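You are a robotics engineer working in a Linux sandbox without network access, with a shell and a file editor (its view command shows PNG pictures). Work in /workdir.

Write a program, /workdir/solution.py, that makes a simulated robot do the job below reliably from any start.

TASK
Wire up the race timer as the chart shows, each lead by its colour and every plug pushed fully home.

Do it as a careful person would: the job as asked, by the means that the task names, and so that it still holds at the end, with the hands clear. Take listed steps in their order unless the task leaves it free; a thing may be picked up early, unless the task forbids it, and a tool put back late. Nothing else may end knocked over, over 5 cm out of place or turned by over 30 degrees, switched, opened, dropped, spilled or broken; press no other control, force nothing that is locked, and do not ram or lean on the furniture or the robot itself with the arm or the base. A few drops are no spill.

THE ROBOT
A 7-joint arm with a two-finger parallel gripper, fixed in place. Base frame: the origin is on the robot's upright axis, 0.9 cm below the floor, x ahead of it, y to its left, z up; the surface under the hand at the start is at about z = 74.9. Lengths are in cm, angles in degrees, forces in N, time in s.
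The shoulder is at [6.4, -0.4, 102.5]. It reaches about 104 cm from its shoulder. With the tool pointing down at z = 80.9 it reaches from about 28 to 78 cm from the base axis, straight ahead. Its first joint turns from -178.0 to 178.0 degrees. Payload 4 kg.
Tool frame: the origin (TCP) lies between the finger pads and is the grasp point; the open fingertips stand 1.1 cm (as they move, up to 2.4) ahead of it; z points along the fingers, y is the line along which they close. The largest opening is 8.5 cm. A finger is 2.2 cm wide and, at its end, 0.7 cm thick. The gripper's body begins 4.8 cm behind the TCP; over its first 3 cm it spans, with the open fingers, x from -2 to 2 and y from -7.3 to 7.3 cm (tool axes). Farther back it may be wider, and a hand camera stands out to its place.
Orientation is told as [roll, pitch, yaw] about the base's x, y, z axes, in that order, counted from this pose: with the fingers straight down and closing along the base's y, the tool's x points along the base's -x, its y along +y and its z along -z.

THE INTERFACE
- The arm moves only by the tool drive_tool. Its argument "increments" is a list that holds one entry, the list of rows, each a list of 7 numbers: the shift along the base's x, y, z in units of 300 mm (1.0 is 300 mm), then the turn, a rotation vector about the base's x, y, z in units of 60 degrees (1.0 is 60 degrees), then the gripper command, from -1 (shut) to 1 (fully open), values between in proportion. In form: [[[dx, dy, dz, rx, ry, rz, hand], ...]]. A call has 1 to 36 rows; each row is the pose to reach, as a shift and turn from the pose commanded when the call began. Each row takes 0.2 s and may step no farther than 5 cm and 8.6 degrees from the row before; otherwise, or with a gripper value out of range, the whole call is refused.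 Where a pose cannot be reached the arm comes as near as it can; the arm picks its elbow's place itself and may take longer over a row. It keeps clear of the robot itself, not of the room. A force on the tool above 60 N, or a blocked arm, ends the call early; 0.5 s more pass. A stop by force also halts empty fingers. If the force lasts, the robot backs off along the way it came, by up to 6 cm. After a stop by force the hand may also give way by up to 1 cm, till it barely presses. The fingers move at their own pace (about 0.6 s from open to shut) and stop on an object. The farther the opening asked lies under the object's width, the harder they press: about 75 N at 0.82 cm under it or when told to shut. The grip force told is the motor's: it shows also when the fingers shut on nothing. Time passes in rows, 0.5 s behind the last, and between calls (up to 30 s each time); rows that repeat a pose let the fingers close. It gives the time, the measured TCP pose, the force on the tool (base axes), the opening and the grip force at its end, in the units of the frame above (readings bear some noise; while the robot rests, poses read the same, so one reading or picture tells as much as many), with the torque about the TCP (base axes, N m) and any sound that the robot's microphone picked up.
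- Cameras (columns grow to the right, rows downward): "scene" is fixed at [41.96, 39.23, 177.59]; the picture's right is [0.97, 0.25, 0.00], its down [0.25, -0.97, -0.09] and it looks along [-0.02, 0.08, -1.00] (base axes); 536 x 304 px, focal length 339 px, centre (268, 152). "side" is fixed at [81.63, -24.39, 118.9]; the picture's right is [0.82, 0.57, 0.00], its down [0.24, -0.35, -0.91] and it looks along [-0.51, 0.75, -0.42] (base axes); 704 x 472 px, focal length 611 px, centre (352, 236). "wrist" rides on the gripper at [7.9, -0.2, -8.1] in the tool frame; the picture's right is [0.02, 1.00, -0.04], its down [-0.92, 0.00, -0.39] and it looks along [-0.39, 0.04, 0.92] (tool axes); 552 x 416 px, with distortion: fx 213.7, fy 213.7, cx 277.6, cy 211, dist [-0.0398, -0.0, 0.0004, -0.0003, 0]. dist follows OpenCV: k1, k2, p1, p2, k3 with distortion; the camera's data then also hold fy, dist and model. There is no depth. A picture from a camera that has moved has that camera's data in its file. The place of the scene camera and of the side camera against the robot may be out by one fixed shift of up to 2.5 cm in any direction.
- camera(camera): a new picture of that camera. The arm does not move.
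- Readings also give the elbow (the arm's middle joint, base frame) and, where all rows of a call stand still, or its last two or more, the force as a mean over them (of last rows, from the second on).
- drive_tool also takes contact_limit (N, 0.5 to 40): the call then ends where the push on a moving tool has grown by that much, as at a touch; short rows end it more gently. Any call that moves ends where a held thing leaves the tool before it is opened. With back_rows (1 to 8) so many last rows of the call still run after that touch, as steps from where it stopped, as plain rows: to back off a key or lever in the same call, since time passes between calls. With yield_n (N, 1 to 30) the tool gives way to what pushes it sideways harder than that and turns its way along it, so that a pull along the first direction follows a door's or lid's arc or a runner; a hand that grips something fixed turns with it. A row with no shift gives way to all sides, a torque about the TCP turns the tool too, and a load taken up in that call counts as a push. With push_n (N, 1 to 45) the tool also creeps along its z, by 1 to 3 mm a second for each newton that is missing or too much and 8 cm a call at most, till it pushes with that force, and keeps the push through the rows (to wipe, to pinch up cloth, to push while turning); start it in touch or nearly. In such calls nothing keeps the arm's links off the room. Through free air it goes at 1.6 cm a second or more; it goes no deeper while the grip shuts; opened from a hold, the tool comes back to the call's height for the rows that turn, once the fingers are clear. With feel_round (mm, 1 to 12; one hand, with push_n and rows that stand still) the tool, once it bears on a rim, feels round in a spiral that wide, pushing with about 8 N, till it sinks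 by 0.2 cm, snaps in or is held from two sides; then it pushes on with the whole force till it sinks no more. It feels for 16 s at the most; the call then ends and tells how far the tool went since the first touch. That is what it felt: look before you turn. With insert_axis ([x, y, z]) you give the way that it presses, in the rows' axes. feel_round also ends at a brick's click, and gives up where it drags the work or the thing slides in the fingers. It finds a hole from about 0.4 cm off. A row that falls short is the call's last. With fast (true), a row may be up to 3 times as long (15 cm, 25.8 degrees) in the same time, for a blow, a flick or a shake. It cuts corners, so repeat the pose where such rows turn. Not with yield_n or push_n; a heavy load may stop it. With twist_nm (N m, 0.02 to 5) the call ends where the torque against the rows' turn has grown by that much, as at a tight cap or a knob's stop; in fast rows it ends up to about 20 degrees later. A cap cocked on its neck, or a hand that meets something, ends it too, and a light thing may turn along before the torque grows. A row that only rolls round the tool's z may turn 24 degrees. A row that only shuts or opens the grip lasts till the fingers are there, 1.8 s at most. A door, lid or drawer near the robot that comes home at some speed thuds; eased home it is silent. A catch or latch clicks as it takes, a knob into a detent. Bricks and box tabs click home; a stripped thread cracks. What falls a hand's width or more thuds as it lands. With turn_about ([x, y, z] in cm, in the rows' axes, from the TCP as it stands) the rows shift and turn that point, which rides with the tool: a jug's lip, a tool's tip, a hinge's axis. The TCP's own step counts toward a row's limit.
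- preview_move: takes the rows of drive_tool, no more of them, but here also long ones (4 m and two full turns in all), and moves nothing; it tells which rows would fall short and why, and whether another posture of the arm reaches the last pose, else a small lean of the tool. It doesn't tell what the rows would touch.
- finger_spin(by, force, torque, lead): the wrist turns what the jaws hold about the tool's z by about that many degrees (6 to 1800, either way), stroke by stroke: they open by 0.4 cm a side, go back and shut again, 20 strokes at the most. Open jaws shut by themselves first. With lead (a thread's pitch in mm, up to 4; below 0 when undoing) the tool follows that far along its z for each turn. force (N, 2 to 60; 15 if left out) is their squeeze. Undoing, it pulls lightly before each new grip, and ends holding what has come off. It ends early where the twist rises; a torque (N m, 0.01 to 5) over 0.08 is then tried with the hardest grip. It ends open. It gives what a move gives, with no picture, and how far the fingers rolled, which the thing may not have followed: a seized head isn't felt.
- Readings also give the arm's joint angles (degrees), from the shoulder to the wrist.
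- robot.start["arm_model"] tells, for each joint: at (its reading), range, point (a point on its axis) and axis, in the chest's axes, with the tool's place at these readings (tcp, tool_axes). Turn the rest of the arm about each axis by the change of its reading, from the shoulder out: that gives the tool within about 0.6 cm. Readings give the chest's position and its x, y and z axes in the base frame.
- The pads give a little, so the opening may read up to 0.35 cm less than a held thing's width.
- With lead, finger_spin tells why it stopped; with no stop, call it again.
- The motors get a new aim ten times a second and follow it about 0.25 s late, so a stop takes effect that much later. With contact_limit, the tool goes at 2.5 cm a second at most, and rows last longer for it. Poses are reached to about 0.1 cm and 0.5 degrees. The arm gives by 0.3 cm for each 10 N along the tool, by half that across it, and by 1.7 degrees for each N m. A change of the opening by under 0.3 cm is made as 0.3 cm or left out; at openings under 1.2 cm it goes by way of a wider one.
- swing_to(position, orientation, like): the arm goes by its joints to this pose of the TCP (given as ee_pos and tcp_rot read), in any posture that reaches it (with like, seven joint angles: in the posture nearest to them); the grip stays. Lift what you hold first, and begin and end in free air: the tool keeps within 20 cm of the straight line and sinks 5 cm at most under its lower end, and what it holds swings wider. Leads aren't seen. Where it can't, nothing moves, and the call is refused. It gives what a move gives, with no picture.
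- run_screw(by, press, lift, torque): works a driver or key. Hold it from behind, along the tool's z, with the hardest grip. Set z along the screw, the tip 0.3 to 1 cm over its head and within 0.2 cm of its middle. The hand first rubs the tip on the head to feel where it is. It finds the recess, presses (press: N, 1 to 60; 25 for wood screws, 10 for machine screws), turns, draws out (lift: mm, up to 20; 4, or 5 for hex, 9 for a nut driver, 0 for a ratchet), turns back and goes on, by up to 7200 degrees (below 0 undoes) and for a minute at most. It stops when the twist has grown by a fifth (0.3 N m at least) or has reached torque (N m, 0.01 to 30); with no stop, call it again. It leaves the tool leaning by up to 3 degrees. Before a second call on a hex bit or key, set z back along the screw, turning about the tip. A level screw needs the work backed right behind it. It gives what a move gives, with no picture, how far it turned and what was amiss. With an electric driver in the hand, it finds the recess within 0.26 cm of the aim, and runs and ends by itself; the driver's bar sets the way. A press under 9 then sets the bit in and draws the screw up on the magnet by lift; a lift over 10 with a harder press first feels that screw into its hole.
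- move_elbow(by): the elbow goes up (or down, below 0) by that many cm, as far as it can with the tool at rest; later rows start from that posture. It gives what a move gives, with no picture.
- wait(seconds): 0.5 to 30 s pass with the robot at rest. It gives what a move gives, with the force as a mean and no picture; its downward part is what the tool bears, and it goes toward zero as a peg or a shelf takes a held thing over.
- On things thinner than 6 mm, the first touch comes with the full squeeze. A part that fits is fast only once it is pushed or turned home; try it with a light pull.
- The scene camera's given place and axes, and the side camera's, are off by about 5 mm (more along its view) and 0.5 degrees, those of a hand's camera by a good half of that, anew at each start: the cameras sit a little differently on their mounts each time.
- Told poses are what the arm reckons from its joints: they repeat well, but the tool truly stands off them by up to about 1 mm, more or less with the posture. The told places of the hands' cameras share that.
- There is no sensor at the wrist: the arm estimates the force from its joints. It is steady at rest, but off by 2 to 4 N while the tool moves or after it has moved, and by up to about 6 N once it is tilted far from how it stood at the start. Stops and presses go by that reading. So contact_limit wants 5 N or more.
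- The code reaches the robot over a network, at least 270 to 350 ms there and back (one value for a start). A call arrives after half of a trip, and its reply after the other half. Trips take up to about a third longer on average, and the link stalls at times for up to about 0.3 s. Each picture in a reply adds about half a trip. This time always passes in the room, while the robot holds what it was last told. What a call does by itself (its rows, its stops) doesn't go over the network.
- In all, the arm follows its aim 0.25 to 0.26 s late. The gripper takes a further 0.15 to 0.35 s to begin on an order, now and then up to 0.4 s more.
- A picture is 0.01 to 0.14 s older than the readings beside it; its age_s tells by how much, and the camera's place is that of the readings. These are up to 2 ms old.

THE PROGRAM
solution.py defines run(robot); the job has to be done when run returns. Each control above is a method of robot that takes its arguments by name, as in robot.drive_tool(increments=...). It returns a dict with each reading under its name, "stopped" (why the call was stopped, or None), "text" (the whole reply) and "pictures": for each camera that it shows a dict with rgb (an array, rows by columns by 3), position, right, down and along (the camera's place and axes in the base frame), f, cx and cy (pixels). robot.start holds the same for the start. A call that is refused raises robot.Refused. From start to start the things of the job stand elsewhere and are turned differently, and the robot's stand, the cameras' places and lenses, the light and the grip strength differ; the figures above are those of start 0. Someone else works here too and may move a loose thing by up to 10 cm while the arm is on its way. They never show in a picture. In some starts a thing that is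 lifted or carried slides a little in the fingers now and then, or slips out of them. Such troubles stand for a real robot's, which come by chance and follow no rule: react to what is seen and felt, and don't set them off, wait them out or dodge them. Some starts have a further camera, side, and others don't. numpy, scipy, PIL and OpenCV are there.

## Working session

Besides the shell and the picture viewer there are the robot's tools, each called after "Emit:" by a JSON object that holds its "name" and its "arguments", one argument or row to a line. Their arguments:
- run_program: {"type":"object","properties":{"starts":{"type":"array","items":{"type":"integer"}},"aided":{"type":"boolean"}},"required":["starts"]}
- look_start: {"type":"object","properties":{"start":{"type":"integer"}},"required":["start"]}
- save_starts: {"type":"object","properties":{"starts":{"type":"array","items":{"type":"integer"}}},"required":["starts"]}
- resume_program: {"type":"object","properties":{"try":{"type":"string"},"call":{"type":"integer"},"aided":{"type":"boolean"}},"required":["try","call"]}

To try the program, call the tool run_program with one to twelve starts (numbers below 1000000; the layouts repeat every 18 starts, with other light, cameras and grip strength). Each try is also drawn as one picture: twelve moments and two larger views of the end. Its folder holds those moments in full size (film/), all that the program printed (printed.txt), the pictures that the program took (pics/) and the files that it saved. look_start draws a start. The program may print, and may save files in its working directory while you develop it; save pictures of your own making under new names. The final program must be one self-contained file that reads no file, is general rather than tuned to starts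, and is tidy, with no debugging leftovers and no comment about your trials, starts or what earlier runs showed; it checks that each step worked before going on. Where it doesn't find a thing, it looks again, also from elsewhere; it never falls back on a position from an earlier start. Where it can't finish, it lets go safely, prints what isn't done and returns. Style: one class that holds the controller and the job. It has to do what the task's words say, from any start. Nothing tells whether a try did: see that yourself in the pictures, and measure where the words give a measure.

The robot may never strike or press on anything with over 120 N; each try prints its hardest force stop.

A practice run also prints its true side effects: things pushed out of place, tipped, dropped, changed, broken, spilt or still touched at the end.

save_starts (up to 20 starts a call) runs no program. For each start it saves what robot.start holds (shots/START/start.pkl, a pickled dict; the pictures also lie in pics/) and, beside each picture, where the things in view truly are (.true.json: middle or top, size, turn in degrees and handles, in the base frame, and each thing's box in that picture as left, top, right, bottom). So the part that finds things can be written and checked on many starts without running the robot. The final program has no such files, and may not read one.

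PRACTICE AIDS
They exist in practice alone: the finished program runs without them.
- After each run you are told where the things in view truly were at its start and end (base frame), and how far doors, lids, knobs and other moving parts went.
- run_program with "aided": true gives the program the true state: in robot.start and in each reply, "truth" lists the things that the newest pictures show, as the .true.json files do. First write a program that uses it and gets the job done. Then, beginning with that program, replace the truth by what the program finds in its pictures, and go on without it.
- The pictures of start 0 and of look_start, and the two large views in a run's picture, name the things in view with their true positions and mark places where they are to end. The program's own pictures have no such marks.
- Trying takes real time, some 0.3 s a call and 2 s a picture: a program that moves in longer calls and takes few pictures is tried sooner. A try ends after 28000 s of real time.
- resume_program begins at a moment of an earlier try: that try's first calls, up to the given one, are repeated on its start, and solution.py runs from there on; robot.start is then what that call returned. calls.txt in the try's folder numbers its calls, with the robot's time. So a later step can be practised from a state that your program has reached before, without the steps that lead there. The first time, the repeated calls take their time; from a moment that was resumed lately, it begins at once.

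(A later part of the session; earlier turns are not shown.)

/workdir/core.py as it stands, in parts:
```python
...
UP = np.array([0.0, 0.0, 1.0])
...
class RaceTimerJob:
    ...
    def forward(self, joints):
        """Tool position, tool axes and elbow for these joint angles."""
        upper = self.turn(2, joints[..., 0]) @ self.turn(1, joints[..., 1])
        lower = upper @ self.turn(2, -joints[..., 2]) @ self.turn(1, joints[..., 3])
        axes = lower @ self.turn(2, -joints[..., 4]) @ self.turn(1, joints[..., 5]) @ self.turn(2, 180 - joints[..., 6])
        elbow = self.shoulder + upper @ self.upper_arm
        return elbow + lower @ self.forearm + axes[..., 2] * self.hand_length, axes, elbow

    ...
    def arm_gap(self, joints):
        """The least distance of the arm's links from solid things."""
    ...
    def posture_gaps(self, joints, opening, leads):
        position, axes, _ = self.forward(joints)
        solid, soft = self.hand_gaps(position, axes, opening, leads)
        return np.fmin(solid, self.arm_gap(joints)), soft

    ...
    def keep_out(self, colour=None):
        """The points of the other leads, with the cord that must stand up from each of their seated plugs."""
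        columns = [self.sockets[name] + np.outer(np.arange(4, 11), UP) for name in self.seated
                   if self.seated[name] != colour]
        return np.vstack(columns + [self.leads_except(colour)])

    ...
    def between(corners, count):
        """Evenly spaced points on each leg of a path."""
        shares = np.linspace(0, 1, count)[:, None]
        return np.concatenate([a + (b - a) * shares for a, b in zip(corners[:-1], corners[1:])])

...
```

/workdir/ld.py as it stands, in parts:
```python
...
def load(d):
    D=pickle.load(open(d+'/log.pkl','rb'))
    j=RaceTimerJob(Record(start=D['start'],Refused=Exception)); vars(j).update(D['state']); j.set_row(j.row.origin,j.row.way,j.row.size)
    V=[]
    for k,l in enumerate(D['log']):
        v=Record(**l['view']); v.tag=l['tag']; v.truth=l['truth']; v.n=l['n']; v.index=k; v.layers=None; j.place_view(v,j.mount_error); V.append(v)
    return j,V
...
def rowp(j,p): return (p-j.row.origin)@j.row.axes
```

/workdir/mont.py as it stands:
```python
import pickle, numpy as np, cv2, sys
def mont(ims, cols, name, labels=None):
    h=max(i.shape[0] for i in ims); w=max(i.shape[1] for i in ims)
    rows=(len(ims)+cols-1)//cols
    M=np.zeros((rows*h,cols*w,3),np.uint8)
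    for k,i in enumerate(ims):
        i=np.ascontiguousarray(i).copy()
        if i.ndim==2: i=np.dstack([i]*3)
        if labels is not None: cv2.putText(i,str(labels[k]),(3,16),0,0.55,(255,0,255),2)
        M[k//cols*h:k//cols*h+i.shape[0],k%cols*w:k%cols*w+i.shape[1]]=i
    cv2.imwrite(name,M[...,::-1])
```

```bash
cd /workdir && sed -n 509,660p runs/013_start50/dev.txt | cut -c1-190 | grep -v "drive t" ; python3 - <<'E'
from ld import *
j,V=load('runs/013_start50')
for v in V[50:]:
    print(v.index,[(t['centre'],t['tilt'],t['yaw']) for t in v.truth if t['name']=='green plug' and np.linalg.norm(np.array(t['centre'][:2])-j.sockets['B'][:2])<1],[t['centre'] for t in v.truth if t['name']=='green timer lead'])
E
```

```text
INSERT True
  #399 photo 58
AFTER GOAL true body bottom - ring [-0.05 -0.07  0.09] 0
GOAL True t 741.2 call 399
  #400 swing t 743.6 [27.91, -25.36, 84.12] F [-0.9, 1.7, -3.1] g 2.8 q [-98, 58, 5, 128, 112, -74, 7] dq 0  
  #401 swing t 745.6 [27.23, -30.5, 93.79] F [-1.7, 1.1, -2.8] g 2.8 q [-98, 35, 6, 128, 112, -74, 6] dq 0  
  #402 swing t 749.5 [47.33, -26.47, 96.38] F [-1.7, 0.8, -2.1] g 2.8 q [-43, 13, 0, 129, 80, -18, -34] dq 2  
  #403 swing t 753.2 [43.05, -4.22, 104.21] F [-0.1, -0.1, -1.7] g 2.8 q [13, -9, -2, 131, 48, 36, -75] dq 2  
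  #404 swing t 755.3 [41.3, -4.64, 91.05] F [-0.5, 0.8, 0.7] g 2.8 q [14, 13, -2, 130, 48, 38, -75] dq 2  
  #405 photo 59
  #406 swing t 757.5 [37.72, -0.84, 94.71] F [-1.5, 0.1, -1.5] g 2.8 q [17, -2, -6, 141, 52, 32, -73] dq 6  
  #407 photo 60
  #408 swing t 763.2 [37.52, -12.01, 96.27] F [-2.9, 1.6, -0.6] g 2.8 q [-12, 6, 1, 118, 12, 52, 9] dq 4  
  #409 swing t 768.3 [43.43, -20.07, 93.22] F [-1.7, 1.6, -1.1] g 2.8 q [-47, 31, -1, 94, -27, 71, 89] dq 1  
  #410 photo 61
LOCATE red views 59..61 t 768.3 
     red [ 9.5  -4.13 -3.46] az114 tilt90 flat=1 flaw 0.16 err [-0.04  0.08 -0.08] truetilt 90
  #411 swing t 775.1 [53.99, 3.61, 83.65] F [-2.2, 2.1, 0.4] g 2.8 q [0, 50, -1, 73, -5, 78, 85] dq 1  
  #412 photo 62
INSPECT red [ 9.46 -4.14 -3.46] az115 tilt90 flat=1 flaw 0.15 err [-0.08  0.07 -0.08] truetilt 90
PLAN C socket C cost 0.6/11.0 slant 72 hold [-0.14 -0.    2.2 ] open 2.8 toolz [-0.13  0.28 -0.95] -> at [  0.   -10.48   6.04] head -55 legs 4
CHOSEN C 
  #413 swing t 785.6 [48.16, 7.33, 80.79] F [-0.5, 2.3, 0.4] g 2.8 q [-1, 40, 1, 102, -22, 50, -44] dq 2  
  #414 photo 63
STILL True photo 63  0.15 err [-0.08  0.07 -0.08] truetilt 90
TAKE True
  #418 swing t 795.1 [43.52, 4.96, 82.67] F [-1.9, 1.5, -0.2] g 1.48 q [-1, 24, 0, 132, -48, 14, -35] dq 1  
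  #419 REFUSED swing_to it found no way there; nothing moved [ 38.23  26.93   0.   141.6  -89.47 -37.86 -18.64]
LAYDOWN
  #420 swing t 796.6 [43.52, 4.97, 82.67] F [-1.8, 1.3, -0.2] g 1.48 q [-1, 24, 0, 132, -48, 14, -35] dq 1  
  #421 swing t 799.5 [47.62, 8.43, 79.94] F [-0.4, 0.8, 1.0] g 1.48 q [1, 40, 1, 102, -22, 48, -46] dq 1  
CARRY False
  #426 swing t 812.0 [47.02, 1.64, 90.76] F [-1.4, -0.7, -0.4] g 2.75 q [22, 21, 2, 116, 35, 44, -79] dq 2  
  #427 photo 64
  #428 swing t 814.9 [36.3, 2.52, 97.63] F [-1.2, 0.5, -0.9] g 2.75 q [31, -6, -4, 138, 47, 43, -81] dq 4  
  #429 photo 65
  #430 swing t 820.7 [39.88, -6.09, 94.98] F [-0.9, 0.9, -0.2] g 2.75 q [0, 12, 1, 113, 12, 57, 3] dq 3  
  #431 swing t 825.8 [48.32, -17.76, 94.32] F [-2.3, 1.2, -0.5] g 2.75 q [-36, 31, -1, 88, -20, 70, 84] dq 1  
  #432 photo 66
LOCATE red views 64..66 t 825.8 
     red [ 9.47 -4.13 -3.46] az115 tilt90 flat=1 flaw 0.20 err [ 0.03  0.07 -0.08] truetilt 90
  #433 swing t 832.5 [52.6, 3.91, 86.22] F [-0.9, 0.8, -0.2] g 2.75 q [8, 43, -2, 80, 9, 73, 62] dq 2  
  #434 photo 67
INSPECT red [ 9.43 -4.12 -3.46] az116 tilt90 flat=1 flaw 0.17 err [-0.03  0.07 -0.08] truetilt 90
PLAN C socket C cost 0.6/10.8 slant 72 hold [-0.14 -0.    2.2 ] open 2.8 toolz [-0.14  0.28 -0.95] -> at [  0.   -10.48   6.04] head -55 legs 4
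CHOSEN C 
  #435 swing t 841.8 [48.18, 7.44, 80.76] F [-1.5, 1.2, 1.0] g 2.75 q [-1, 40, 1, 101, -21, 50, -44] dq 1  
  #436 photo 68
STILL True photo 68  0.17 err [-0.03  0.07 -0.08] truetilt 90
TAKE True
  #440 swing t 851.2 [45.0, 4.39, 82.9] F [-1.4, -0.3, -1.6] g 1.48 q [-4, 25, -1, 129, -45, 16, -36] dq 1  
  #441 swing t 854.3 [42.71, 5.36, 85.58] F [-1.8, -0.5, -2.0] g 1.48 q [29, 21, 2, 142, -78, -23, -23] dq 2  
  #442 swing t 857.0 [40.07, 6.77, 86.64] F [-2.1, 0.5, -1.1] g 1.48 q [57, 39, -1, 136, -105, -58, -12] dq 1  
  #443 swing t 858.8 [36.87, 3.95, 85.26] F [-2.3, 1.8, -2.6] g 1.52 q [65, 56, 1, 133, -114, -68, -9] dq 1  
CARRY True
  #444 photo 69
HELD photo 69 [-0.14 -0.    2.2 ] 72.0 -> [-0.16  0.04  2.18] 73 flaw 0.19 true [-0.13 -0.01  2.12] tilt 0
PRESS 15 True tool-home [ 0.01 -0.08 -0.41] room 0.32
PRESS 44 True tool-home [ 0.03 -0.07 -0.48] room 0.25
INSERT True
  #465 photo 70
AFTER C true body bottom - ring [-0.04 -0.04  0.09] 0
C True t 882.8 call 465
CHECK
TRAVEL failed [  69.2   62.3   -2.1  127.8 -118.7  -68.5  -10.3] [  86.24   52.35    0.     58.93   24.81   94.77 -108.23]
  #466 swing t 885.6 [36.18, 11.45, 86.59] F [-1.1, 1.0, -1.5] g 2.8 q [69, 47, -2, 128, -119, -69, -10] dq 0  
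  #467 swing t 888.7 [52.65, 25.2, 83.89] F [-11.2, -3.7, -10.9] g 2.8 q [42, 36, -2, 122, -69, -29, -46] dq 17  {'stopped': 'the arm was blocked', 'stops so far': 1}
  #468 swing t 891.9 [36.16, 11.43, 86.58] F [-2.2, 0.2, -2.2] g 2.8 q [69, 47, -2, 128, -118, -69, -11] dq 0  {'stops so far': 1}
TRAVEL failed [  69.3   47.3   -2.4  128.1 -118.5  -68.6  -10.8] [ 72.81  45.35   0.    56.18  12.84  95.07 -81.84]
  #469 swing t 893.9 [37.26, 14.59, 92.66] F [-0.7, 1.6, -2.8] g 2.8 q [69, 32, -3, 128, -118, -69, -11] dq 0  {'stops so far': 1}
  #470 swing t 897.0 [50.25, 50.89, 116.41] F [-2.4, 1.1, -2.9] g 2.8 q [58, 18, -4, 99, -85, -28, -30] dq 2  {'stops so far': 1}
  #471 swing t 900.2 [41.54, 52.66, 156.67] F [-2.4, 2.2, -2.9] g 2.8 q [55, 4, 5, 71, -52, 14, -49] dq 6  {'stops so far': 1}
  #472 swing t 903.3 [28.53, 62.12, 128.48] F [-1.5, 1.4, -0.2] g 2.8 q [62, 18, -1, 61, -17, 56, -69] dq 1  {'stops so far': 1}
  #473 swing t 906.5 [26.78, 49.63, 112.67] F [-2.0, 1.8, -0.4] g 2.8 q [77, 31, 1, 52, 16, 96, -88] dq 1  {'stops so far': 1}
  #474 swing t 908.1 [26.99, 50.48, 98.53] F [-0.9, 0.8, -0.8] g 2.8 q [77, 46, 2, 51, 15, 97, -88] dq 2  {'stops so far': 1}
  #475 photo 71
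  #476 swing t 911.6 [19.82, 42.13, 101.46] F [-0.7, 0.9, -0.5] g 2.8 q [90, 22, -1, 92, 29, 73, -103] dq 1  {'stops so far': 1}
  #477 photo 72
  #478 swing t 916.3 [21.59, 35.4, 95.93] F [-2.1, 0.3, -0.1] g 2.8 q [63, 13, -3, 109, 0, 53, -43] dq 3  {'stops so far': 1}
  #479 swing t 920.4 [29.2, 30.74, 96.26] F [-2.0, 1.8, -1.3] g 2.8 q [36, 4, -4, 126, -31, 32, 20] dq 4  {'stops so far': 1}
  #480 photo 73
  #481 swing t 929.0 [26.94, 40.38, 95.85] F [-1.5, 0.3, -1.6] g 2.8 q [78, 38, 2, 76, 20, 87, -103] dq 2  {'stops so far': 1}
  #482 photo 74
  #483 swing t 931.9 [27.73, 33.35, 94.88] F [-1.1, 1.1, -1.7] g 2.8 q [81, 23, 1, 107, 35, 64, -112] dq 0  {'stops so far': 1}
  #484 swing t 934.2 [23.74, 24.67, 91.48] F [-2.0, 0.3, -1.1] g 2.8 q [84, 8, -1, 137, 50, 42, -121] dq 1  {'stops so far': 1}
  #485 photo 75
  #486 swing t 939.0 [24.25, 20.13, 90.96] F [-0.2, 0.4, -0.2] g 2.8 q [62, 4, 2, 134, 18, 39, -60] dq 3  {'stops so far': 1}
  #487 swing t 943.2 [28.52, 22.08, 94.71] F [-2.4, -0.3, -0.7] g 2.8 q [46, 0, 10, 130, -14, 38, 2] dq 11  {'stops so far': 1}
  #488 photo 76
  #489 swing t 950.0 [30.18, 8.89, 93.27] F [-1.8, 1.3, -0.5] g 2.8 q [52, 10, 1, 128, 30, 58, -88] dq 1  {'stops so far': 1}
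  #490 photo 77
  #491 swing t 952.5 [25.05, 8.04, 96.73] F [-2.6, 1.1, -0.7] g 2.8 q [67, -12, 1, 140, 33, 58, -83] dq 1  {'stops so far': 1}
  #492 photo 78
  #493 swing t 958.3 [26.58, 2.01, 94.36] F [-1.3, 0.9, 0.4] g 2.8 q [15, 3, 1, 126, 7, 62, 0] dq 0  {'stops so far': 1}
  #494 swing t 963.5 [35.01, -10.35, 93.45] F [-2.6, 2.1, -0.2] g 2.8 q [-38, 19, 1, 112, -20, 67, 83] dq 1  {'stops so far': 1}
  #495 photo 79
  #496 swing t 967.4 [26.28, -18.26, 91.88] F [-0.4, 1.1, -1.2] g 2.8 q [-64, 1, 6, 141, -41, 38, 78] dq 6  {'stops so far': 1}
  #497 photo 80
  #498 swing t 971.1 [23.44, -23.05, 95.34] F [-1.2, 1.0, -2.5] g 2.8 q [-85, 9, 5, 128, -40, 60, 119] dq 5  {'stops so far': 1}
  #499 photo 81
  #500 swing t 974.6 [35.7, -32.13, 94.22] F [-2.8, 1.4, -0.8] g 2.8 q [-63, 36, -2, 83, -20, 81, 103] dq 2  {'stops so far': 1}
  #501 photo 82
  #502 swing t 979.2 [36.86, -10.19, 108.17] F [-1.7, 1.2, -0.1] g 2.8 q [-37, 2, -6, 99, -14, 80, 59] dq 5  {'stops so far': 1}
  #503 swing t 982.5 [24.44, 3.56, 112.12] F [-1.5, -0.3, -1.4] g 2.8 q [-1, -32, 0, 116, -7, 79, 15] dq 0  {'stops so far': 1}
  #504 photo 83
robot wall 1185 cpu 77
50 [([37.0, 23.2, 83.3], 0, 18.0)] [[36.9, 33.5, 86.9]]
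51 [([37.0, 23.3, 78.9], 0, 18.0)] [[37.4, 33.3, 85.8]]
52 [([37.0, 23.3, 78.9], 0, 18.0)] [[37.4, 33.3, 85.8]]
53 [([37.0, 23.3, 78.9], 0, 18.0)] [[37.4, 33.3, 85.8]]
54 [([37.0, 23.3, 78.9], 0, 18.0)] [[37.4, 33.3, 85.8]]
55 [([37.0, 23.3, 78.9], 0, 18.0)] [[37.4, 33.3, 85.8]]
56 [([37.0, 23.3, 78.9], 0, 18.0)] [[37.4, 33.3, 85.8]]
57 [([37.0, 23.3, 78.9], 0, 18.0)] [[37.4, 33.3, 85.8]]
58 [([37.0, 23.3, 78.9], 0, 18.0)] [[37.4, 33.3, 85.8]]
59 [([37.0, 23.3, 78.9], 0, 18.0)] [[37.4, 33.3, 85.8]]
60 [([37.0, 23.3, 78.9], 0, 18.0)] [[37.4, 33.3, 85.8]]
61 [([37.0, 23.3, 78.9], 0, 18.0)] [[37.4, 33.3, 85.8]]
62 [([37.0, 23.3, 78.9], 0, 18.0)] [[37.4, 33.3, 85.8]]
63 [([37.0, 23.3, 78.9], 0, 18.0)] [[37.4, 33.3, 85.8]]
64 [([37.0, 23.3, 78.9], 0, 18.0)] [[37.4, 33.3, 85.8]]
65 [([37.0, 23.3, 78.9], 0, 18.0)] [[37.4, 33.3, 85.8]]
66 [([37.0, 23.3, 78.9], 0, 18.0)] [[37.4, 33.3, 85.8]]
67 [([37.0, 23.3, 78.9], 0, 18.0)] [[37.4, 33.3, 85.8]]
68 [([37.0, 23.3, 78.9], 0, 18.0)] [[37.4, 33.3, 85.8]]
69 [([37.0, 23.3, 78.9], 0, 18.0)] [[37.4, 33.3, 85.8]]
70 [([37.0, 23.3, 78.9], 0, 18.0)] [[37.4, 33.3, 85.8]]
71 [([37.0, 23.3, 79.7], 0, 21.0)] [[37.7, 33.1, 88.1]]
72 [([37.0, 23.3, 79.7], 0, 21.0)] [[37.7, 33.1, 88.1]]
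73 [([37.0, 23.3, 79.7], 0, 21.0)] [[37.7, 33.1, 88.1]]
74 [([37.0, 23.3, 79.7], 0, 21.0)] [[37.7, 33.1, 88.1]]
75 [([37.0, 23.3, 79.7], 0, 21.0)] [[37.7, 33.1, 88.1]]
76 [([37.0, 23.3, 79.7], 0, 21.0)] [[37.7, 33.1, 88.1]]
77 [([37.0, 23.3, 79.7], 0, 21.0)] [[37.7, 33.1, 88.1]]
78 [([37.0, 23.3, 79.7], 0, 21.0)] [[37.7, 33.1, 88.1]]
79 [([37.0, 23.3, 79.7], 0, 21.0)] [[37.7, 33.1, 88.1]]
80 [([37.0, 23.3, 79.7], 0, 21.0)] [[37.7, 33.1, 88.1]]
81 [([37.0, 23.3, 79.7], 0, 21.0)] [[37.7, 33.1, 88.1]]
82 [([37.0, 23.3, 79.7], 0, 21.0)] [[37.7, 33.1, 88.1]]
83 [([37.0, 23.3, 79.7], 0, 21.0)] [[37.7, 33.1, 88.1]]
```

```bash
cd /workdir && grep -h heard runs/01[13]_*/dev.txt runs/00*/dev.txt 2>/dev/null | grep -v "drive t.*'snap'" | cut -c1-200 | head; echo; grep -c "TRAVEL failed" runs/013_*/dev.txt; grep -n "REFUSED\|blocked\|stopped.*force" runs/013_*/dev.txt | cut -c1-220 | head -30
```

```text
  #186 swing t 407.7 [20.65, 61.83, 96.79] F [-0.3, -0.7, -1.4] g 2.83 q [74, 53, -2, 37, -2, 92, -60] dq 2  {'heard': 'thud'}
  #264 swing t 587.3 [23.03, 54.69, 93.4] F [-0.3, -0.9, 1.5] g 2.81 q [77, 33, -1, 84, 13, 52, -68] dq 1  {'heard': 'thud'}
  #236 swing t 502.4 [8.15, 68.15, 94.0] F [2.8, 0.0, 1.4] g 1.96 q [80, 41, -2, 73, -20, 46, -18] dq 13  {'stopped': 'the held thing left the tool', 'heard': 'thud', 'stops so far': '2, the hardest a
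  #99 drive t 223.3 [42.39, 38.63, 80.87] F [-0.3, 1.1, -0.8] g 2.84 q [22, 48, -4, 98, -54, 48, 132]   {'heard': 'pop'}
  #311 swing t 652.8 [69.2, 16.36, 98.74] F [0.6, -1.8, -1.8] g 2.77 q [19, 40, 1, 62, 10, 65, 24] dq 1  {'heard': 'thud'}
  #95 swing t 237.9 [38.21, 27.02, 87.69] F [-0.2, 0.1, 0.8] g 2.83 q [80, 41, 0, 131, -93, -60, -3] dq 0  {'heard': 'thud', 'stops so far': '1, the hardest at 69 N'}
  #206 swing t 516.3 [44.48, -10.32, 90.32] F [-0.3, -0.5, 0.8] g 2.75 q [1, 14, 0, 130, 52, 26, -62] dq 1  {'heard': 'thud', 'stops so far': '3, the hardest at 72 N'}
  #102 swing t 228.4 [33.91, 35.07, 93.87] F [0.7, -4.3, -6.9] g 2.72 q [75, 18, -1, 132, -90, -37, 12] dq 1  {'heard': 'pop', 'stops so far': 4}
  #100 drive t 255.5 [21.82, 43.65, 84.64] F [-1.6, 0.4, -0.3] g 1.52 q [30, 54, -3, 130, 80, -67, 5]   {'heard': 'pop'}
  #104 swing t 263.6 [39.89, 50.67, 95.51] F [-1.0, -2.7, 1.2] g 2.84 q [42, 28, -3, 116, 60, -26, -26] dq 2  {'heard': 'thud'}

runs/013_start37/dev.txt:6
runs/013_start41/dev.txt:3
runs/013_start42/dev.txt:0
runs/013_start43/dev.txt:0
runs/013_start44/dev.txt:5
runs/013_start45/dev.txt:0
runs/013_start48/dev.txt:1
runs/013_start49/dev.txt:4
runs/013_start50/dev.txt:7
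runs/013_start51/dev.txt:5
runs/013_start52/dev.txt:658
runs/013_start53/dev.txt:2
runs/013_start44/dev.txt:21:  #21 REFUSED swing_to it found no way there; nothing moved [ 88.97  14.78   0.   109.17  17.36  33.85 -45.66]
runs/013_start44/dev.txt:74:  #58 REFUSED swing_to it found no way there; nothing moved [ 82.24  11.04   0.    79.67  -3.01  62.89 -56.42]
runs/013_start44/dev.txt:294:  #217 REFUSED swing_to it found no way there; nothing moved [ 90.46  16.02   0.    93.6   13.21  45.71 -62.43]
runs/013_start44/dev.txt:472:  #350 REFUSED swing_to it found no way there; nothing moved [ 87.    10.74   0.    75.7   -9.06  73.41 -62.73]
runs/013_start44/dev.txt:481:  #358 REFUSED swing_to it found no way there; nothing moved [ 89.78  15.95   0.    93.72  13.72  71.05 -57.75]
runs/013_start48/dev.txt:498:  #376 REFUSED swing_to it found no way there; nothing moved [ 87.21   1.61   0.   124.53  20.56  47.85 -59.45]
runs/013_start50/dev.txt:541:  #419 REFUSED swing_to it found no way there; nothing moved [ 38.23  26.93   0.   141.6  -89.47 -37.86 -18.64]
runs/013_start50/dev.txt:607:  #467 swing t 888.7 [52.65, 25.2, 83.89] F [-11.2, -3.7, -10.9] g 2.8 q [42, 36, -2, 122, -69, -29, -46] dq 17  {'stopped': 'the arm was blocked', 'stops so far': 1}
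```

```bash
cd /workdir && export OMP_NUM_THREADS=1 && python3 tab.py runs/013_* | cut -c1-170
```

```text
37 SUPPLY  p14  h55   s72 z2.2 fit-0.01,-0.05,-0.02  +5 f0.15 tr+0.11,+0.01,+0.05 t0 snap12 |-0.22 |-0.23 T
37 A       p22  h80   s30 z2.0 fit+0.01,+0.01,+0.01  +1 f0.32 tr+0.12,+0.07,+0.00 t0 snap9 |-0.17 |-0.17 T
37 DISPLAY p29  h-50  s78 z2.1 fit-0.04,+0.04,-0.03  +2 f0.14 tr+0.14,+0.04,+0.07 t1 snap11 |-0.25 |-0.25 T
37 D       p37  h-50  s72 z1.6 fit-0.12,-0.11,-0.10 -12 f0.18 tr-0.15,+0.04,+0.12 t6 |1.27 FEEL snap24 |-0.37 T
37 B       p45  h55   s72 z2.2 fit+0.00,-0.04,+0.00  +0 f0.15 tr+0.15,+0.07,+0.01 t1 snap14 |-0.24 |-0.24 T
37 START   p57  h20   s58 z2.4 fit-0.08,+0.02,-0.06  -1 f0.16 tr+0.01,+0.03,+0.09 t0 snap12 |-0.16 |-0.16 T
37 GOAL    p64  h-5   s78 z2.1 fit+0.00,-0.05,+0.00  +0 f0.14 tr+0.14,-0.04,+0.04 t0 snap9 |-0.29 |-0.30 T
37 C       p71  h-50  s65 z2.3 fit+0.00,-0.04,-0.01  +0 f0.17 tr+0.10,-0.11,+0.04 t1 snap8 |-0.24 |-0.24 T
41 DISPLAY p14  h-75  s65 z2.0 fit+0.12,+0.03,+0.10  +1 f0.14 tr+0.05,-0.02,+0.25 t4 |0.36 snap23 |-0.09 T
41 D       p23  h-105 s65 z1.6 fit-0.03,+0.04,-0.03  +0 f0.36 tr-0.06,-0.02,-0.11 t0 snap12 |0.00 |0.00 T
41 SUPPLY  p30  h80   s58 z2.4 fit-0.05,+0.01,-0.04  +1 f0.19 tr-0.17,+0.10,+0.02 t1 snap9 |-0.00 |-0.01 T
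41 A       p38  h105  s65 z1.6 fit+0.01,+0.00,+0.00  -5 f0.37 tr-0.13,+0.02,+0.03 t2 snap14 |0.12 |0.12 T
41 B       p46  h70   s65 z2.3 fit+0.01,+0.00,+0.00  +6 f0.15 tr-0.05,+0.03,-0.09 t5 |2.88 FEEL snap22 |-0.14 T
41 START   p53  h5    s58 z2.4 fit-0.07,+0.05,-0.06  -3 f0.17 tr-0.01,+0.07,+0.03 t1 snap10 |-0.02 |-0.03 T
41 GOAL    p61  h30   s78 z2.0 fit+0.21,+0.02,+0.18  -4 f0.14 tr+0.11,+0.03,+0.30 t1 snap7 |0.12 |0.12 T
41 C       p69  h-75  s58 z2.5 fit+0.17,+0.00,+0.13  -2 f0.18 tr+0.11,-0.27,+0.23 t3 |1.24 snap14 |-0.01 T
42 SUPPLY  p21  h50   s78 z2.1 fit-0.01,-0.10,-0.01  +6 f0.22 tr+0.14,+0.00,+0.09 t3 |0.20 snap19 |-0.19 T
42 A       p29  h80   s50 z1.7 fit+0.04,-0.07,+0.02  +0 f0.21 tr-0.15,+0.13,+0.21 t1 |0.68 FEEL F
42 A       p30  h80   s50 z1.7 fit+0.04,-0.03,+0.03  +0 f0.23 tr-0.11,+0.06,+0.14 t1 |1.14 FEEL F
42 A       p31  h80   s50 z1.7 fit+0.04,-0.06,+0.03  +0 f0.22 tr-0.07,+0.08,+0.19 t1 |1.12 FEEL F
42 A       p39  h80   s40 z1.8 fit+0.12,-0.09,+0.10  -1 f0.23 tr+0.00,+0.10,+0.27 t0 |0.66 FEEL snap19 |0.14 T
42 DISPLAY p46  h0    s83 z2.0 fit-0.03,-0.07,-0.02  +1 f0.11 tr+0.12,+0.12,-0.05 t0 |0.40 snap23 |-0.20 T
42 D       p54  h-80  s58 z1.7 fit-0.08,-0.07,-0.08  -3 f0.11 tr-0.07,-0.01,-0.01 t0 |1.44 FEEL snap26 |0.04 T
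42 START   p61  h40   s88 z1.9 fit+0.01,-0.05,+0.00  +4 f0.15 tr+0.28,+0.13,-0.06 t1 |0.96 snap31 |-0.22 T
42 B       p73  h50   s78 z2.2 fit+0.11,-0.11,+0.08  -1 f0.14 tr+0.16,-0.05,+0.28 t1 |2.79 FEEL snap30 |-0.22 T
42 GOAL    p80  h-10  s88 z2.3 fit-0.08,-0.13,-0.07  -1 f0.20 tr+0.11,-0.01,-0.06 t0 |0.95 snap22 |-0.17 T
42 C       p87  h-40  s78 z2.1 fit-0.05,-0.08,-0.04  +2 f0.15 tr+0.11,-0.05,-0.11 t0 |0.99 snap33 |-0.05 T
43 SUPPLY  p13  h50   s83 z2.0 fit-0.03,-0.02,-0.04  +3 f0.14 tr+0.10,+0.00,+0.02 t0 snap12 |-0.22 |-0.23 T
43 A       p21  h80   s30 z2.0 fit-1.20,-0.04,-0.97 +14 f1.67 tr-0.17,+0.11,-0.01 t2 |0.39 snap18 |-0.01 T
43 D       p30  h55   s83 z2.5 fit-0.05,-0.02,-0.04  +3 f0.15 tr-0.05,-0.01,+0.02 t2 snap14 |-0.08 |-0.08 T
43 DISPLAY p38  h45   s50 z1.7 fit+0.07,+0.00,+0.06  -7 f0.41 tr-0.04,-0.00,+0.15 t1 snap11 |-0.01 |-0.01 T
43 START   p45  h15   s83 z2.5 fit+0.00,+0.05,-0.01  -2 f0.16 tr+0.13,+0.13,+0.06 t1 snap12 |-0.29 |-0.30 T
43 B       p52  h40   s78 z2.1 fit+0.01,-0.00,+0.00  +0 f0.13 tr+0.14,-0.01,+0.02 t1 snap10 |-0.24 |-0.24 T
43 C       p60  h15   s78 z2.1 fit+0.00,-0.02,+0.00  -2 f0.14 tr+0.12,-0.01,+0.06 t0 |0.65 snap20 |-0.20 T
43 GOAL    p72  h5    s83 z2.0 fit+0.00,-0.03,-0.01  -1 f0.16 tr+0.03,-0.05,+0.04 t0 snap12 |-0.22 |-0.22 T
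44 SUPPLY  p13  h50   s83 z2.4 fit-0.02,-0.01,-0.01  +1 f0.21 tr-0.03,-0.02,+0.05 t0 snap6 |-0.11 |-0.12 T
44 A       p21  h90   s65 z1.6 fit+0.13,-0.02,+0.09  +6 f0.20 tr+0.06,+0.08,-0.01 t1 snap8 |-0.02 |-0.02 T
44 DISPLAY p28  h-55  s72 z2.2 fit-0.01,+0.01,-0.01  +1 f0.14 tr-0.05,-0.04,+0.04 t1 snap9 |-0.06 |-0.07 T
44 D       p36  h-80  s30 z1.8 fit-0.04,+0.18,-0.04  +3 f0.71 tr-0.09,-0.09,+0.05 t0 snap8 |-0.01 |-0.01 T
44 B       p44  h55   s72 z2.2 fit+0.01,+0.00,+0.01  +4 f0.13 tr+0.03,+0.04,+0.04 t3 snap11 |-0.17 |-0.18 T
44 START   p51  h20   s50 z2.4 fit+0.01,+0.07,+0.00  -1 f0.17 tr+0.03,+0.07,-0.03 t0 |1.76 snap12 |0.01 T
44 GOAL    p58  h-10  s88 z1.9 fit+0.01,-0.02,+0.00  +0 f0.15 tr+0.05,+0.03,-0.01 t1 snap6 |-0.13 |-0.15 T
44 C       p65  h-50  s72 z2.2 fit+0.01,-0.01,+0.00  +0 f0.17 tr+0.04,-0.09,-0.05 t0 snap8 |-0.12 |-0.13 T
45 SUPPLY  p13  h50   s78 z2.1 fit+0.07,+0.03,+0.05  +2 f0.15 tr-0.03,-0.05,+0.01 t0 snap6 |-0.12 |-0.15 T
45 A       p22  h35   s40 z1.8 fit+0.08,+0.01,+0.06  +1 f0.25 tr-0.06,+0.01,-0.04 t2 snap10 |-0.18 |-0.18 T
45 DISPLAY p29  h-5   s83 z2.0 fit+0.08,-0.04,+0.07  -3 f0.12 tr-0.05,-0.03,+0.03 t1 snap4 |-0.13 |-0.13 T
45 D       p47  h15   s72 z1.8 fit-0.02,+0.02,-0.02  -1 f0.13 tr-0.11,-0.03,-0.04 t1 snap6 |-0.04 |-0.05 T
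45 B       p55  h40   s83 z2.4 fit-0.04,+0.02,-0.03  +1 f0.12 tr-0.07,+0.00,-0.15 t1 snap9 |-0.11 |-0.11 T
45 START   p62  h-5   s78 z2.5 fit-0.17,+0.03,-0.12  -1 f0.11 tr-0.35,+0.05,-0.07 t1 snap6 |-0.02 |-0.02 T
45 C       p76  h20   s78 z2.1 fit+0.06,+0.01,+0.05  -2 f0.13 tr-0.08,+0.00,+0.01 t1 snap2 |-0.12 |-0.12 T
45 GOAL    p83  h35   s83 z2.4 fit+0.11,+0.01,+0.08  +0 f0.14 tr+0.05,-0.02,+0.18 t2 snap6 |-0.19 |-0.20 T
48 D       p14  h50   s78 z2.1 fit+0.09,-0.07,+0.07  +0 f0.13 tr+0.08,+0.01,+0.10 t1 snap13 |-0.23 |-0.24 T
48 DISPLAY p22  h55   s30 z1.8 fit-0.08,-0.06,-0.06  +3 f1.93 tr-0.12,-0.08,-0.01 t0 |0.35 snap30 |-0.16 T
48 SUPPLY  p29  h85   s65 z2.3 fit+0.12,+0.00,+0.08  +5 f0.20 tr+0.06,+0.06,-0.04 t1 snap8 |-0.27 |-0.27 T
48 A       p37  h80   s65 z1.6 fit+0.01,-0.03,+0.00  +0 f0.21 tr-0.09,+0.02,-0.03 t1 snap10 |-0.07 |-0.08 T
48 B       p45  h125  s72 z2.2 fit+0.07,-0.03,+0.06  -2 f0.14 tr+0.06,+0.03,+0.04 t0 |0.78 snap19 |-0.22 T
48 START   p52  h145  s72 z2.1 fit+0.13,-0.02,+0.10  -4 f0.15 tr+0.16,+0.06,+0.08 t0 snap9 |-0.17 |-0.17 |0.47 T
48 GOAL    p59  h0    s78 z2.1 fit+0.06,-0.05,+0.04  +0 f0.15 tr+0.12,+0.01,+0.06 t1 |0.75 snap19 |-0.27 T
48 C       p66  h-60  s65 z2.3 fit+0.05,-0.03,+0.03  +0 f0.18 tr+0.11,+0.03,+0.06 t1 snap15 |-0.32 |-0.33 T
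49 SUPPLY  p13  h85   s65 z2.3 fit-0.02,-0.01,-0.01  +1 f0.15 tr-0.01,-0.04,-0.08 t1 |0.35 snap28 |-0.21 T
49 A       p21  h100  s65 z1.7 fit+0.01,+0.01,+0.00  -2 f0.15 tr-0.16,+0.03,+0.14 t1 |0.84 FEEL |0.20 snap44 |-0.12 T
49 DISPLAY p28  h-80  s65 z2.3 fit+0.00,-0.00,+0.01  -1 f0.12 tr+0.10,+0.03,-0.04 t1 |0.34 snap27 |-0.22 T
49 D       p36  h-80  s58 z1.8 fit+0.04,+0.00,+0.02  +0 f0.06 tr-0.01,+0.03,-0.04 t0 |0.46 snap29 |-0.13 T
49 GOAL    p43  h10   s78 z2.1 fit-0.05,-0.01,-0.03  +0 f0.12 tr+0.02,-0.03,+0.01 t1 |0.93 snap38 |-0.27 T
49 C       p50  h-50  s78 z2.1 fit+0.00,+0.02,+0.00  +0 f0.12 tr+0.03,-0.01,-0.04 t0 |0.86 snap28 |-0.21 T
49 B       p59  h-10  s83 z2.0 fit-0.01,+0.03,-0.01  -2 f0.12 tr+0.02,+0.08,-0.04 t1 |0.91 snap26 |-0.20 T
49 START   p66  h-20  s78 z2.1 fit+0.00,+0.07,+0.00  -2 f0.11 tr+0.03,-0.03,+0.00 t1 |0.90 snap27 |-0.19 T
50 DISPLAY p13  h-80  s65 z2.3 fit-0.02,+0.02,-0.02  -3 f0.13 tr+0.06,+0.02,-0.04 t1 snap10 |-0.55 |-0.64 |-0.67 |-0.64 T
50 D       p21  h-80  s58 z1.7 fit+0.20,+0.01,+0.17  -3 f0.11 tr+0.19,-0.03,+0.19 t1 snap7 |-0.51 |-0.51 |-0.54 |-0.53 T
50 SUPPLY  p28  h85   s65 z2.3 fit+0.11,-0.01,+0.07 +10 f0.24 tr+0.08,+0.04,-0.11 t1 snap9 |-0.63 |-0.63 |-0.61 |-0.62 T
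50 A       p36  h105  s65 z1.8 fit-0.01,+0.00,-0.01  -5 f0.26 tr-0.20,-0.01,-0.02 t5 snap13 |-0.43 |-0.47 T
50 START   p43  h30   s88 z1.9 fit+0.02,+0.03,+0.01  -1 f0.13 tr+0.07,+0.07,-0.01 t1 snap8 |-0.50 |-0.50 T
50 B       p50  h105  s65 z2.3 fit+0.00,-0.04,+0.00  -1 f0.13 tr-0.09,+0.01,-0.01 t0 snap8 |-0.26 |-0.33 T
50 GOAL    p57  h10   s72 z2.2 fit-0.03,-0.01,-0.03  +0 f0.19 tr-0.06,-0.01,-0.09 t0 snap6 |-0.68 |-0.68 |-0.69 |-0.11 T
50 C       p69  h-55  s72 z2.2 fit-0.02,+0.04,-0.02  +1 f0.19 tr+0.01,-0.01,-0.08 t0 snap8 |-0.41 |-0.48 T
51 DISPLAY p13  h-80  s65 z2.3 fit-0.09,-0.01,-0.06  +0 f0.12 tr-0.06,+0.00,-0.13 t1 |0.50 snap23 |-0.12 T
51 D       p21  h-50  s78 z1.7 fit+0.00,+0.01,+0.00  -5 f0.22 tr-0.07,-0.03,+0.00 t1 |1.21 FEEL |0.29 |0.16 snap0 |-0.12 T
51 SUPPLY  p28  h85   s65 z2.3 fit+0.01,-0.03,+0.01  +2 f0.17 tr-0.02,-0.00,-0.08 t0 |0.24 snap19 |-0.16 T
51 A       p36  h100  s65 z1.7 fit+0.04,-0.02,+0.02  -1 f0.18 tr-0.05,-0.02,+0.06 t1 |0.50 snap16 |-0.00 T
51 START   p43  h35   s83 z2.0 fit-0.02,-0.03,-0.01  -2 f0.11 tr-0.01,-0.03,-0.09 t0 |0.90 snap16 |-0.11 T
51 B       p50  h105  s65 z2.3 fit-0.01,+0.02,-0.01  +0 f0.15 tr-0.01,+0.03,-0.12 t0 |0.95 snap24 |-0.10 T
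51 GOAL    p57  h10   s78 z2.1 fit+0.00,-0.05,+0.00  -1 f0.14 tr+0.03,-0.07,-0.04 t1 snap8 |-0.13 |-0.13 T
51 C       p64  h-50  s78 z2.1 fit+0.06,-0.05,+0.04  -1 f0.13 tr+0.08,-0.01,-0.06 t1 snap13 |-0.15 |-0.15 T
52 SUPPLY  p19  h55   s78 z2.1 fit-0.01,-0.05,-0.02  +5 f0.13 tr+0.11,-0.06,-0.07 t1 snap7 |-0.19 |-0.19 T
52 A       p27  h95   s65 z1.6 fit+0.00,-0.03,-0.01  -2 f0.16 tr+0.02,+0.02,+0.06 t1 |0.50 snap15 |0.08 T
52 DISPLAY p35  h-55  s72 z2.2 fit+0.02,-0.02,+0.01  +6 f0.13 tr+0.11,-0.08,+0.07 t8 |1.18 FEEL snap39 |-0.29 T
52 D       p43  h-80  s65 z1.6 fit+0.07,-0.00,+0.06  +0 f0.09 tr+0.03,-0.02,+0.19 t4 |0.42 snap36 |-0.12 T
52 B       p52  h-15  s72 z2.2 fit-0.03,-0.01,-0.03  -2 f0.12 tr+0.01,-0.01,+0.02 t1 |0.90 snap14 |-0.10 T
52 C       p191 h-40  s78 z2.1 fit+0.00,-0.08,-0.01  -1 f0.13 tr+0.14,-0.04,+0.03 t0 |0.79 snap22 |-0.20 T
52 C       p198 h-40  s72 z2.2 fit+0.01,+0.04,+0.01  +0 f0.14 tr+0.10,+0.01,+0.02 t1 |0.84 snap14 |-0.14 T
52 START   p217 h20   s78 z2.1 fit-0.03,+0.05,-0.02  -1 f0.12 tr+0.03,+0.02,-0.06 t0 |0.92 |0.70 snap-12 |-0.15 T
53 SUPPLY  p13  h50   s78 z2.1 fit+0.02,+0.03,+0.01  +1 f0.18 tr+0.09,+0.02,+0.01 t1 |0.16 snap15 |-0.23 T
53 A       p21  h70   s65 z1.6 fit+0.03,+0.01,+0.02  -1 f0.14 tr+0.05,-0.03,+0.13 t1 |0.78 FEEL snap14 |-0.03 T
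53 DISPLAY p28  h-60  s65 z2.3 fit-0.03,+0.04,-0.03  +1 f0.15 tr+0.04,-0.01,-0.01 t0 |0.35 snap17 |-0.14 T
53 D       p36  h-80  s40 z1.8 fit+0.08,+0.01,+0.07  -2 f0.29 tr-0.05,-0.01,+0.11 t1 |0.47 snap18 |0.04 T
53 B       p55  h65   s65 z2.3 fit-0.02,+0.02,-0.02  +1 f0.15 tr+0.00,+0.05,+0.00 t0 snap11 |-0.12 |-0.12 T
53 START   p63  h35   s65 z2.3 fit-0.01,+0.04,-0.01  -1 f0.14 tr+0.05,+0.02,+0.00 t0 |0.58 snap13 |-0.05 T
53 GOAL    p70  h10   s78 z2.1 fit+0.03,+0.00,+0.02  +0 f0.14 tr+0.19,-0.01,-0.05 t0 snap10 |-0.31 |-0.31 T
53 C       p77  h-40  s72 z2.2 fit-0.01,+0.03,-0.01  +0 f0.14 tr+0.01,+0.04,+0.04 t0 snap11 |-0.12 |-0.12 T
```

```bash
cd /workdir && export OMP_NUM_THREADS=1 && python3 - <<'E'
from ld import *
j,V=load('runs/013_start50')
a=np.array([69,47,-2,128,-119,-69,-10.]); b=np.array([42,36,-2,122,-69,-29,-46.])
Q=j.between([a,b],8)
cols=np.vstack([j.sockets[n]+np.outer(np.arange(4,11),UP) for n in j.seated])
p,ax,el=j.forward(Q)
print(rowp(j,p)); print(rowp(j,p-ax[...,2]*j.hand_length)); print(j.posture_gaps(Q,2.8,cols)); print(j.posture_gaps(Q,2.8,j.keep_out()))
g=np.array([72.81,45.35,0,56.18,12.84,95.07,-81.84]); print(j.posture_gaps(np.array([a,g]),2.8,cols))
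j,V=load('runs/013_start52')
a=np.array([90.3,68.1,-26.8,125.1,-79.3,-98.3,-5.2])
for l in (0,5,10,20,30): 
    q=a-np.eye(7)[1]*l; p,ax,el=j.forward(q); print(l,j.posture_gaps(q,2.8,cols),j.arm_gap(q),el,p-ax[:,2]*j.hand_length,p)
E
sed -n 17,23p runs/013_start44/dev.txt | cut -c1-160;  sed -n 72,76p runs/013_start44/dev.txt| cut -c1-160; sed -n 470,483p runs/013_start44/dev.txt| cut -c1-160
```

```text
[[-1.43 -1.74  8.6 ]
 [ 1.72  0.6   6.73]
 [ 4.71  3.01  5.4 ]
 [ 7.49  5.37  4.62]
 [10.02  7.56  4.33]
 [12.28  9.48  4.47]
 [14.23 11.03  4.94]
 [15.85 12.14  5.66]]
[[-19.37  19.92  21.51]
 [-17.09  19.46  22.49]
 [-14.82  18.79  23.5 ]
 [-12.59  17.94  24.54]
 [-10.42  16.89  25.62]
 [ -8.33  15.65  26.72]
 [ -6.33  14.23  27.86]
 [ -4.45  12.64  29.02]]
(array([1.82, 2.23, 1.61, 1.62, 0.38, 0.94, 2.69, 4.39]), array([ 3.51,  2.03, -0.33, -1.43, -0.77,  1.08,  3.07,  5.39]))
(array([1.82, 2.23, 1.61, 1.62, 0.38, 0.94, 2.69, 4.39]), array([ 3.51,  2.03, -0.33, -1.43, -2.2 , -2.51, -0.84,  1.02]))
(array([1.82, 2.26]), array([3.51, 8.53]))
0 (np.float64(1.5402048743040524), np.float64(9.0)) 1.5402048743040524 [  6.96  39.04 118.18] [-5.74 30.55 90.67] [21.23 42.32 81.1 ]
5 (np.float64(1.4891244064309301), np.float64(9.0)) 1.4891244064309301 [  6.97  37.52 121.52] [-5.75 31.46 93.39] [21.22 44.02 84.86]
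10 (np.float64(1.4933584278692837), np.float64(9.0)) 1.4933584278692837 [  6.98  35.72 124.72] [-5.75 32.13 96.17] [21.21 45.39 88.76]
20 (np.float64(1.661391930206177), np.float64(9.0)) 1.661391930206177 [  7.    31.32 130.58] [ -5.76  32.74 101.86] [21.2  47.09 96.84]
30 (np.float64(1.7535640223383453), np.float64(9.0)) 1.7535640223383453 [  7.03  25.96 135.59] [ -5.75  32.35 107.57] [ 21.2   47.35 105.09]
  #17 swing t 45.5 [42.33, 24.47, 93.28] F [-1.4, -2.7, 0.1] g 2.79 q [26, 26, -2, 96, -9, 62, 74] dq 2  
  #18 photo 7
  #19 swing t 53.4 [17.1, 56.03, 96.57] F [-0.1, -2.5, -0.4] g 2.79 q [82, 40, 0, 63, 6, 78, -37] dq 0  
  #20 photo 8
  #21 REFUSED swing_to it found no way there; nothing moved [ 88.97  14.78   0.   109.17  17.36  33.85 -45.66]
  #22 swing t 55.2 [17.11, 56.02, 96.57] F [-0.1, -2.5, -0.4] g 2.79 q [82, 40, 0, 63, 6, 78, -37] dq 0  
TRAVEL failed [ 81.5  40.1  -0.2  63.3   5.8  77.9 -37. ] [ 88.97  14.78   0.   109.17  17.36  33.85 -45.66]
  #56 swing t 121.8 [19.83, 61.13, 87.02] F [0.2, -2.0, 0.6] g 2.85 q [57, 46, -10, 120, 33, -45, 12] dq 2  
  #57 swing t 125.5 [25.09, 63.03, 97.84] F [0.2, -2.3, -1.0] g 2.85 q [71, 28, -3, 100, 12, 9, -20] dq 4  
  #58 REFUSED swing_to it found no way there; nothing moved [ 82.24  11.04   0.    79.67  -3.01  62.89 -56.42]
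  #59 swing t 126.8 [25.13, 63.03, 97.75] F [0.1, -2.3, -0.9] g 2.85 q [71, 28, -3, 100, 12, 9, -20] dq 4  
TRAVEL failed [ 71.   28.2  -3.1  99.7  11.8   9.  -19.6] [ 82.24  33.04   0.    79.67  -3.01  62.89 -56.42]
  #348 swing t 692.3 [15.73, 63.75, 96.46] F [1.0, -2.6, 1.1] g 2.85 q [81, 34, -18, 112, -61, -41, -29] dq 0  
  #349 swing t 696.1 [-1.69, 67.36, 108.96] F [0.5, -3.0, -0.6] g 2.85 q [85, 22, -8, 94, -35, 16, -47] dq 1  
  #350 REFUSED swing_to it found no way there; nothing moved [ 87.    10.74   0.    75.7   -9.06  73.41 -62.73]
  #351 swing t 697.5 [-1.68, 67.26, 108.96] F [0.3, -3.0, -0.5] g 2.85 q [85, 22, -8, 94, -35, 16, -47] dq 1  
TRAVEL failed [ 84.7  22.1  -8.5  93.9 -34.8  16.  -46.6] [ 87.    32.74   0.    75.7   -9.06  73.41 -62.73]
  #352 swing t 700.7 [3.41, 51.67, 99.54] F [-1.8, -1.2, -0.1] g 2.85 q [88, 24, 0, 86, -7, 61, -64] dq 0  
  #353 photo 67
  #354 swing t 706.7 [7.79, 41.6, 95.25] F [0.7, -1.7, 0.6] g 2.85 q [80, 6, 0, 131, -39, 16, 25] dq 0  
  #355 photo 68
  #356 swing t 709.0 [4.44, 44.45, 93.88] F [0.5, -2.1, 0.1] g 2.85 q [81, 14, 0, 120, -31, 29, 27] dq 0  
  #357 photo 69
  #358 REFUSED swing_to it found no way there; nothing moved [ 89.78  15.95   0.    93.72  13.72  71.05 -57.75]
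  #359 swing t 711.6 [4.46, 44.43, 93.88] F [0.6, -2.3, 0.0] g 2.85 q [81, 14, 0, 120, -31, 29, 28] dq 0  
TRAVEL failed [ 81.2  13.7  -0.5 119.7 -31.4  29.   27.5] [ 89.78  15.95   0.    93.72  13.72  71.05 -57.75]
```

```bash
cd /workdir && awk '/HELD photo 29/,/LAYDOWN/' runs/013_start42/dev.txt | sed -E 's/ q \[[^]]*\]//' | cut -c1-260
```

```text
HELD photo 29 [-0.27  0.    1.72] 50.0 -> [-0.23 -0.07  1.74] 50 flaw 0.21 true [-0.42  0.13  1.93] tilt 1
  #121 drive t 278.1 [21.81, 51.02, 84.04] F [1.0, -0.6, 0.0] g 1.48   
  #122 drive t 279.1 [21.72, 50.97, 83.53] F [-1.7, 0.1, -0.6] g 1.48   
  #123 drive t 280.1 [21.69, 51.02, 83.0] F [0.0, 0.1, -0.6] g 1.48   
  #124 drive t 281.1 [21.71, 51.03, 82.8] F [2.0, -1.1, 6.2] g 1.48   
  #125 drive t 282.2 [21.79, 50.96, 82.64] F [1.5, -0.8, 11.6] g 1.48   
  #126 drive t 283.2 [21.8, 50.96, 82.6] F [-0.2, -2.2, 13.5] g 1.48   
  #127 drive t 284.2 [21.79, 50.96, 82.53] F [-0.2, -3.3, 15.9] g 1.48   
PRESS 15 False tool-home [ 0.02 -0.04  0.68] room 1.28
  #128 drive t 285.2 [21.76, 50.97, 82.54] F [2.3, 0.9, 4.1] g 1.48   
  #129 drive t 302.6 [21.85, 51.02, 82.48] F [-2.4, -1.0, 6.6] g 1.48  {'push_n': 12, 'feel_round': 7} {'the tool went since the first touch': [0.08, 0.03, -0.1]}
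  #130 drive t 303.6 [21.85, 51.03, 82.48] F [-1.8, -1.6, 9.7] g 1.48   
INSERT False
  #131 drive t 305.4 [21.97, 50.97, 84.24] F [0.0, -0.1, -0.9] g 1.48   
  #132 drive t 306.4 [21.75, 50.99, 84.14] F [2.0, 0.2, -2.7] g 1.48   
  #133 photo 30
HELD photo 30 [-0.27  0.    1.72] 50.0 -> [-0.23 -0.03  1.75] 50 flaw 0.23 true [-0.38  0.06  1.86] tilt 1
  #134 drive t 308.5 [22.04, 50.66, 84.05] F [2.5, 1.0, -0.5] g 1.48   
  #135 drive t 309.5 [22.12, 50.61, 83.41] F [1.7, -0.4, -1.8] g 1.48   
  #136 drive t 310.6 [22.1, 50.58, 82.99] F [0.4, 0.2, 2.1] g 1.48   
  #137 drive t 311.7 [22.11, 50.57, 82.99] F [0.2, -1.5, 11.4] g 1.48   
  #138 drive t 312.7 [22.11, 50.57, 82.99] F [-0.7, -2.3, 14.0] g 1.48   
PRESS 15 False tool-home [ 0.   -0.06  1.14] room 1.74
  #139 drive t 313.7 [22.1, 50.59, 83.0] F [-0.4, 1.0, 3.1] g 1.48   
  #140 drive t 331.1 [21.64, 50.85, 82.5] F [11.0, 10.0, 6.4] g 1.48  {'push_n': 12, 'feel_round': 7} {'the tool went since the first touch': [-0.47, 0.28, -0.47]}
  #141 drive t 332.2 [21.63, 50.84, 82.5] F [11.1, 9.6, 7.9] g 1.48   
INSERT False
  #142 drive t 334.0 [20.52, 50.4, 84.12] F [0.4, 0.4, -2.3] g 1.48   
  #143 drive t 335.2 [21.77, 51.03, 84.14] F [1.8, 0.0, 0.3] g 1.48   
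  #144 photo 31
HELD photo 31 [-0.27  0.    1.72] 50.0 -> [-0.23 -0.06  1.75] 50 flaw 0.22 true [-0.34  0.08  1.91] tilt 1
  #145 drive t 337.3 [21.38, 51.39, 84.12] F [0.2, -0.4, -0.2] g 1.48   
  #146 drive t 338.3 [21.4, 51.39, 83.39] F [1.6, 1.8, -0.4] g 1.48   
  #147 drive t 339.4 [21.4, 51.41, 82.98] F [1.0, -1.4, 0.6] g 1.48   
  #148 drive t 340.4 [21.41, 51.39, 82.97] F [0.5, -3.8, 12.2] g 1.48   
  #149 drive t 341.4 [21.42, 51.37, 82.97] F [-0.4, -2.4, 13.1] g 1.48   
  #150 drive t 342.4 [21.41, 51.36, 82.97] F [-0.2, -1.8, 16.2] g 1.48   
PRESS 15 False tool-home [-0.02 -0.01  1.12] room 1.72
  #151 drive t 343.4 [21.41, 51.4, 82.98] F [1.5, 0.6, 4.0] g 1.48   
  #152 drive t 360.5 [21.69, 50.95, 82.53] F [3.4, -4.1, 6.7] g 1.48  {'push_n': 12, 'feel_round': 7} {'the tool went since the first touch': [0.31, -0.46, -0.48]}
  #153 drive t 361.5 [21.71, 50.97, 82.53] F [2.8, -3.7, 8.2] g 1.48   
INSERT False
  #154 drive t 363.3 [21.38, 51.21, 84.26] F [2.7, -0.6, -1.9] g 1.48   
  #155 drive t 364.4 [21.78, 50.95, 84.22] F [0.9, 1.0, -0.9] g 1.48   
LAYDOWN
```

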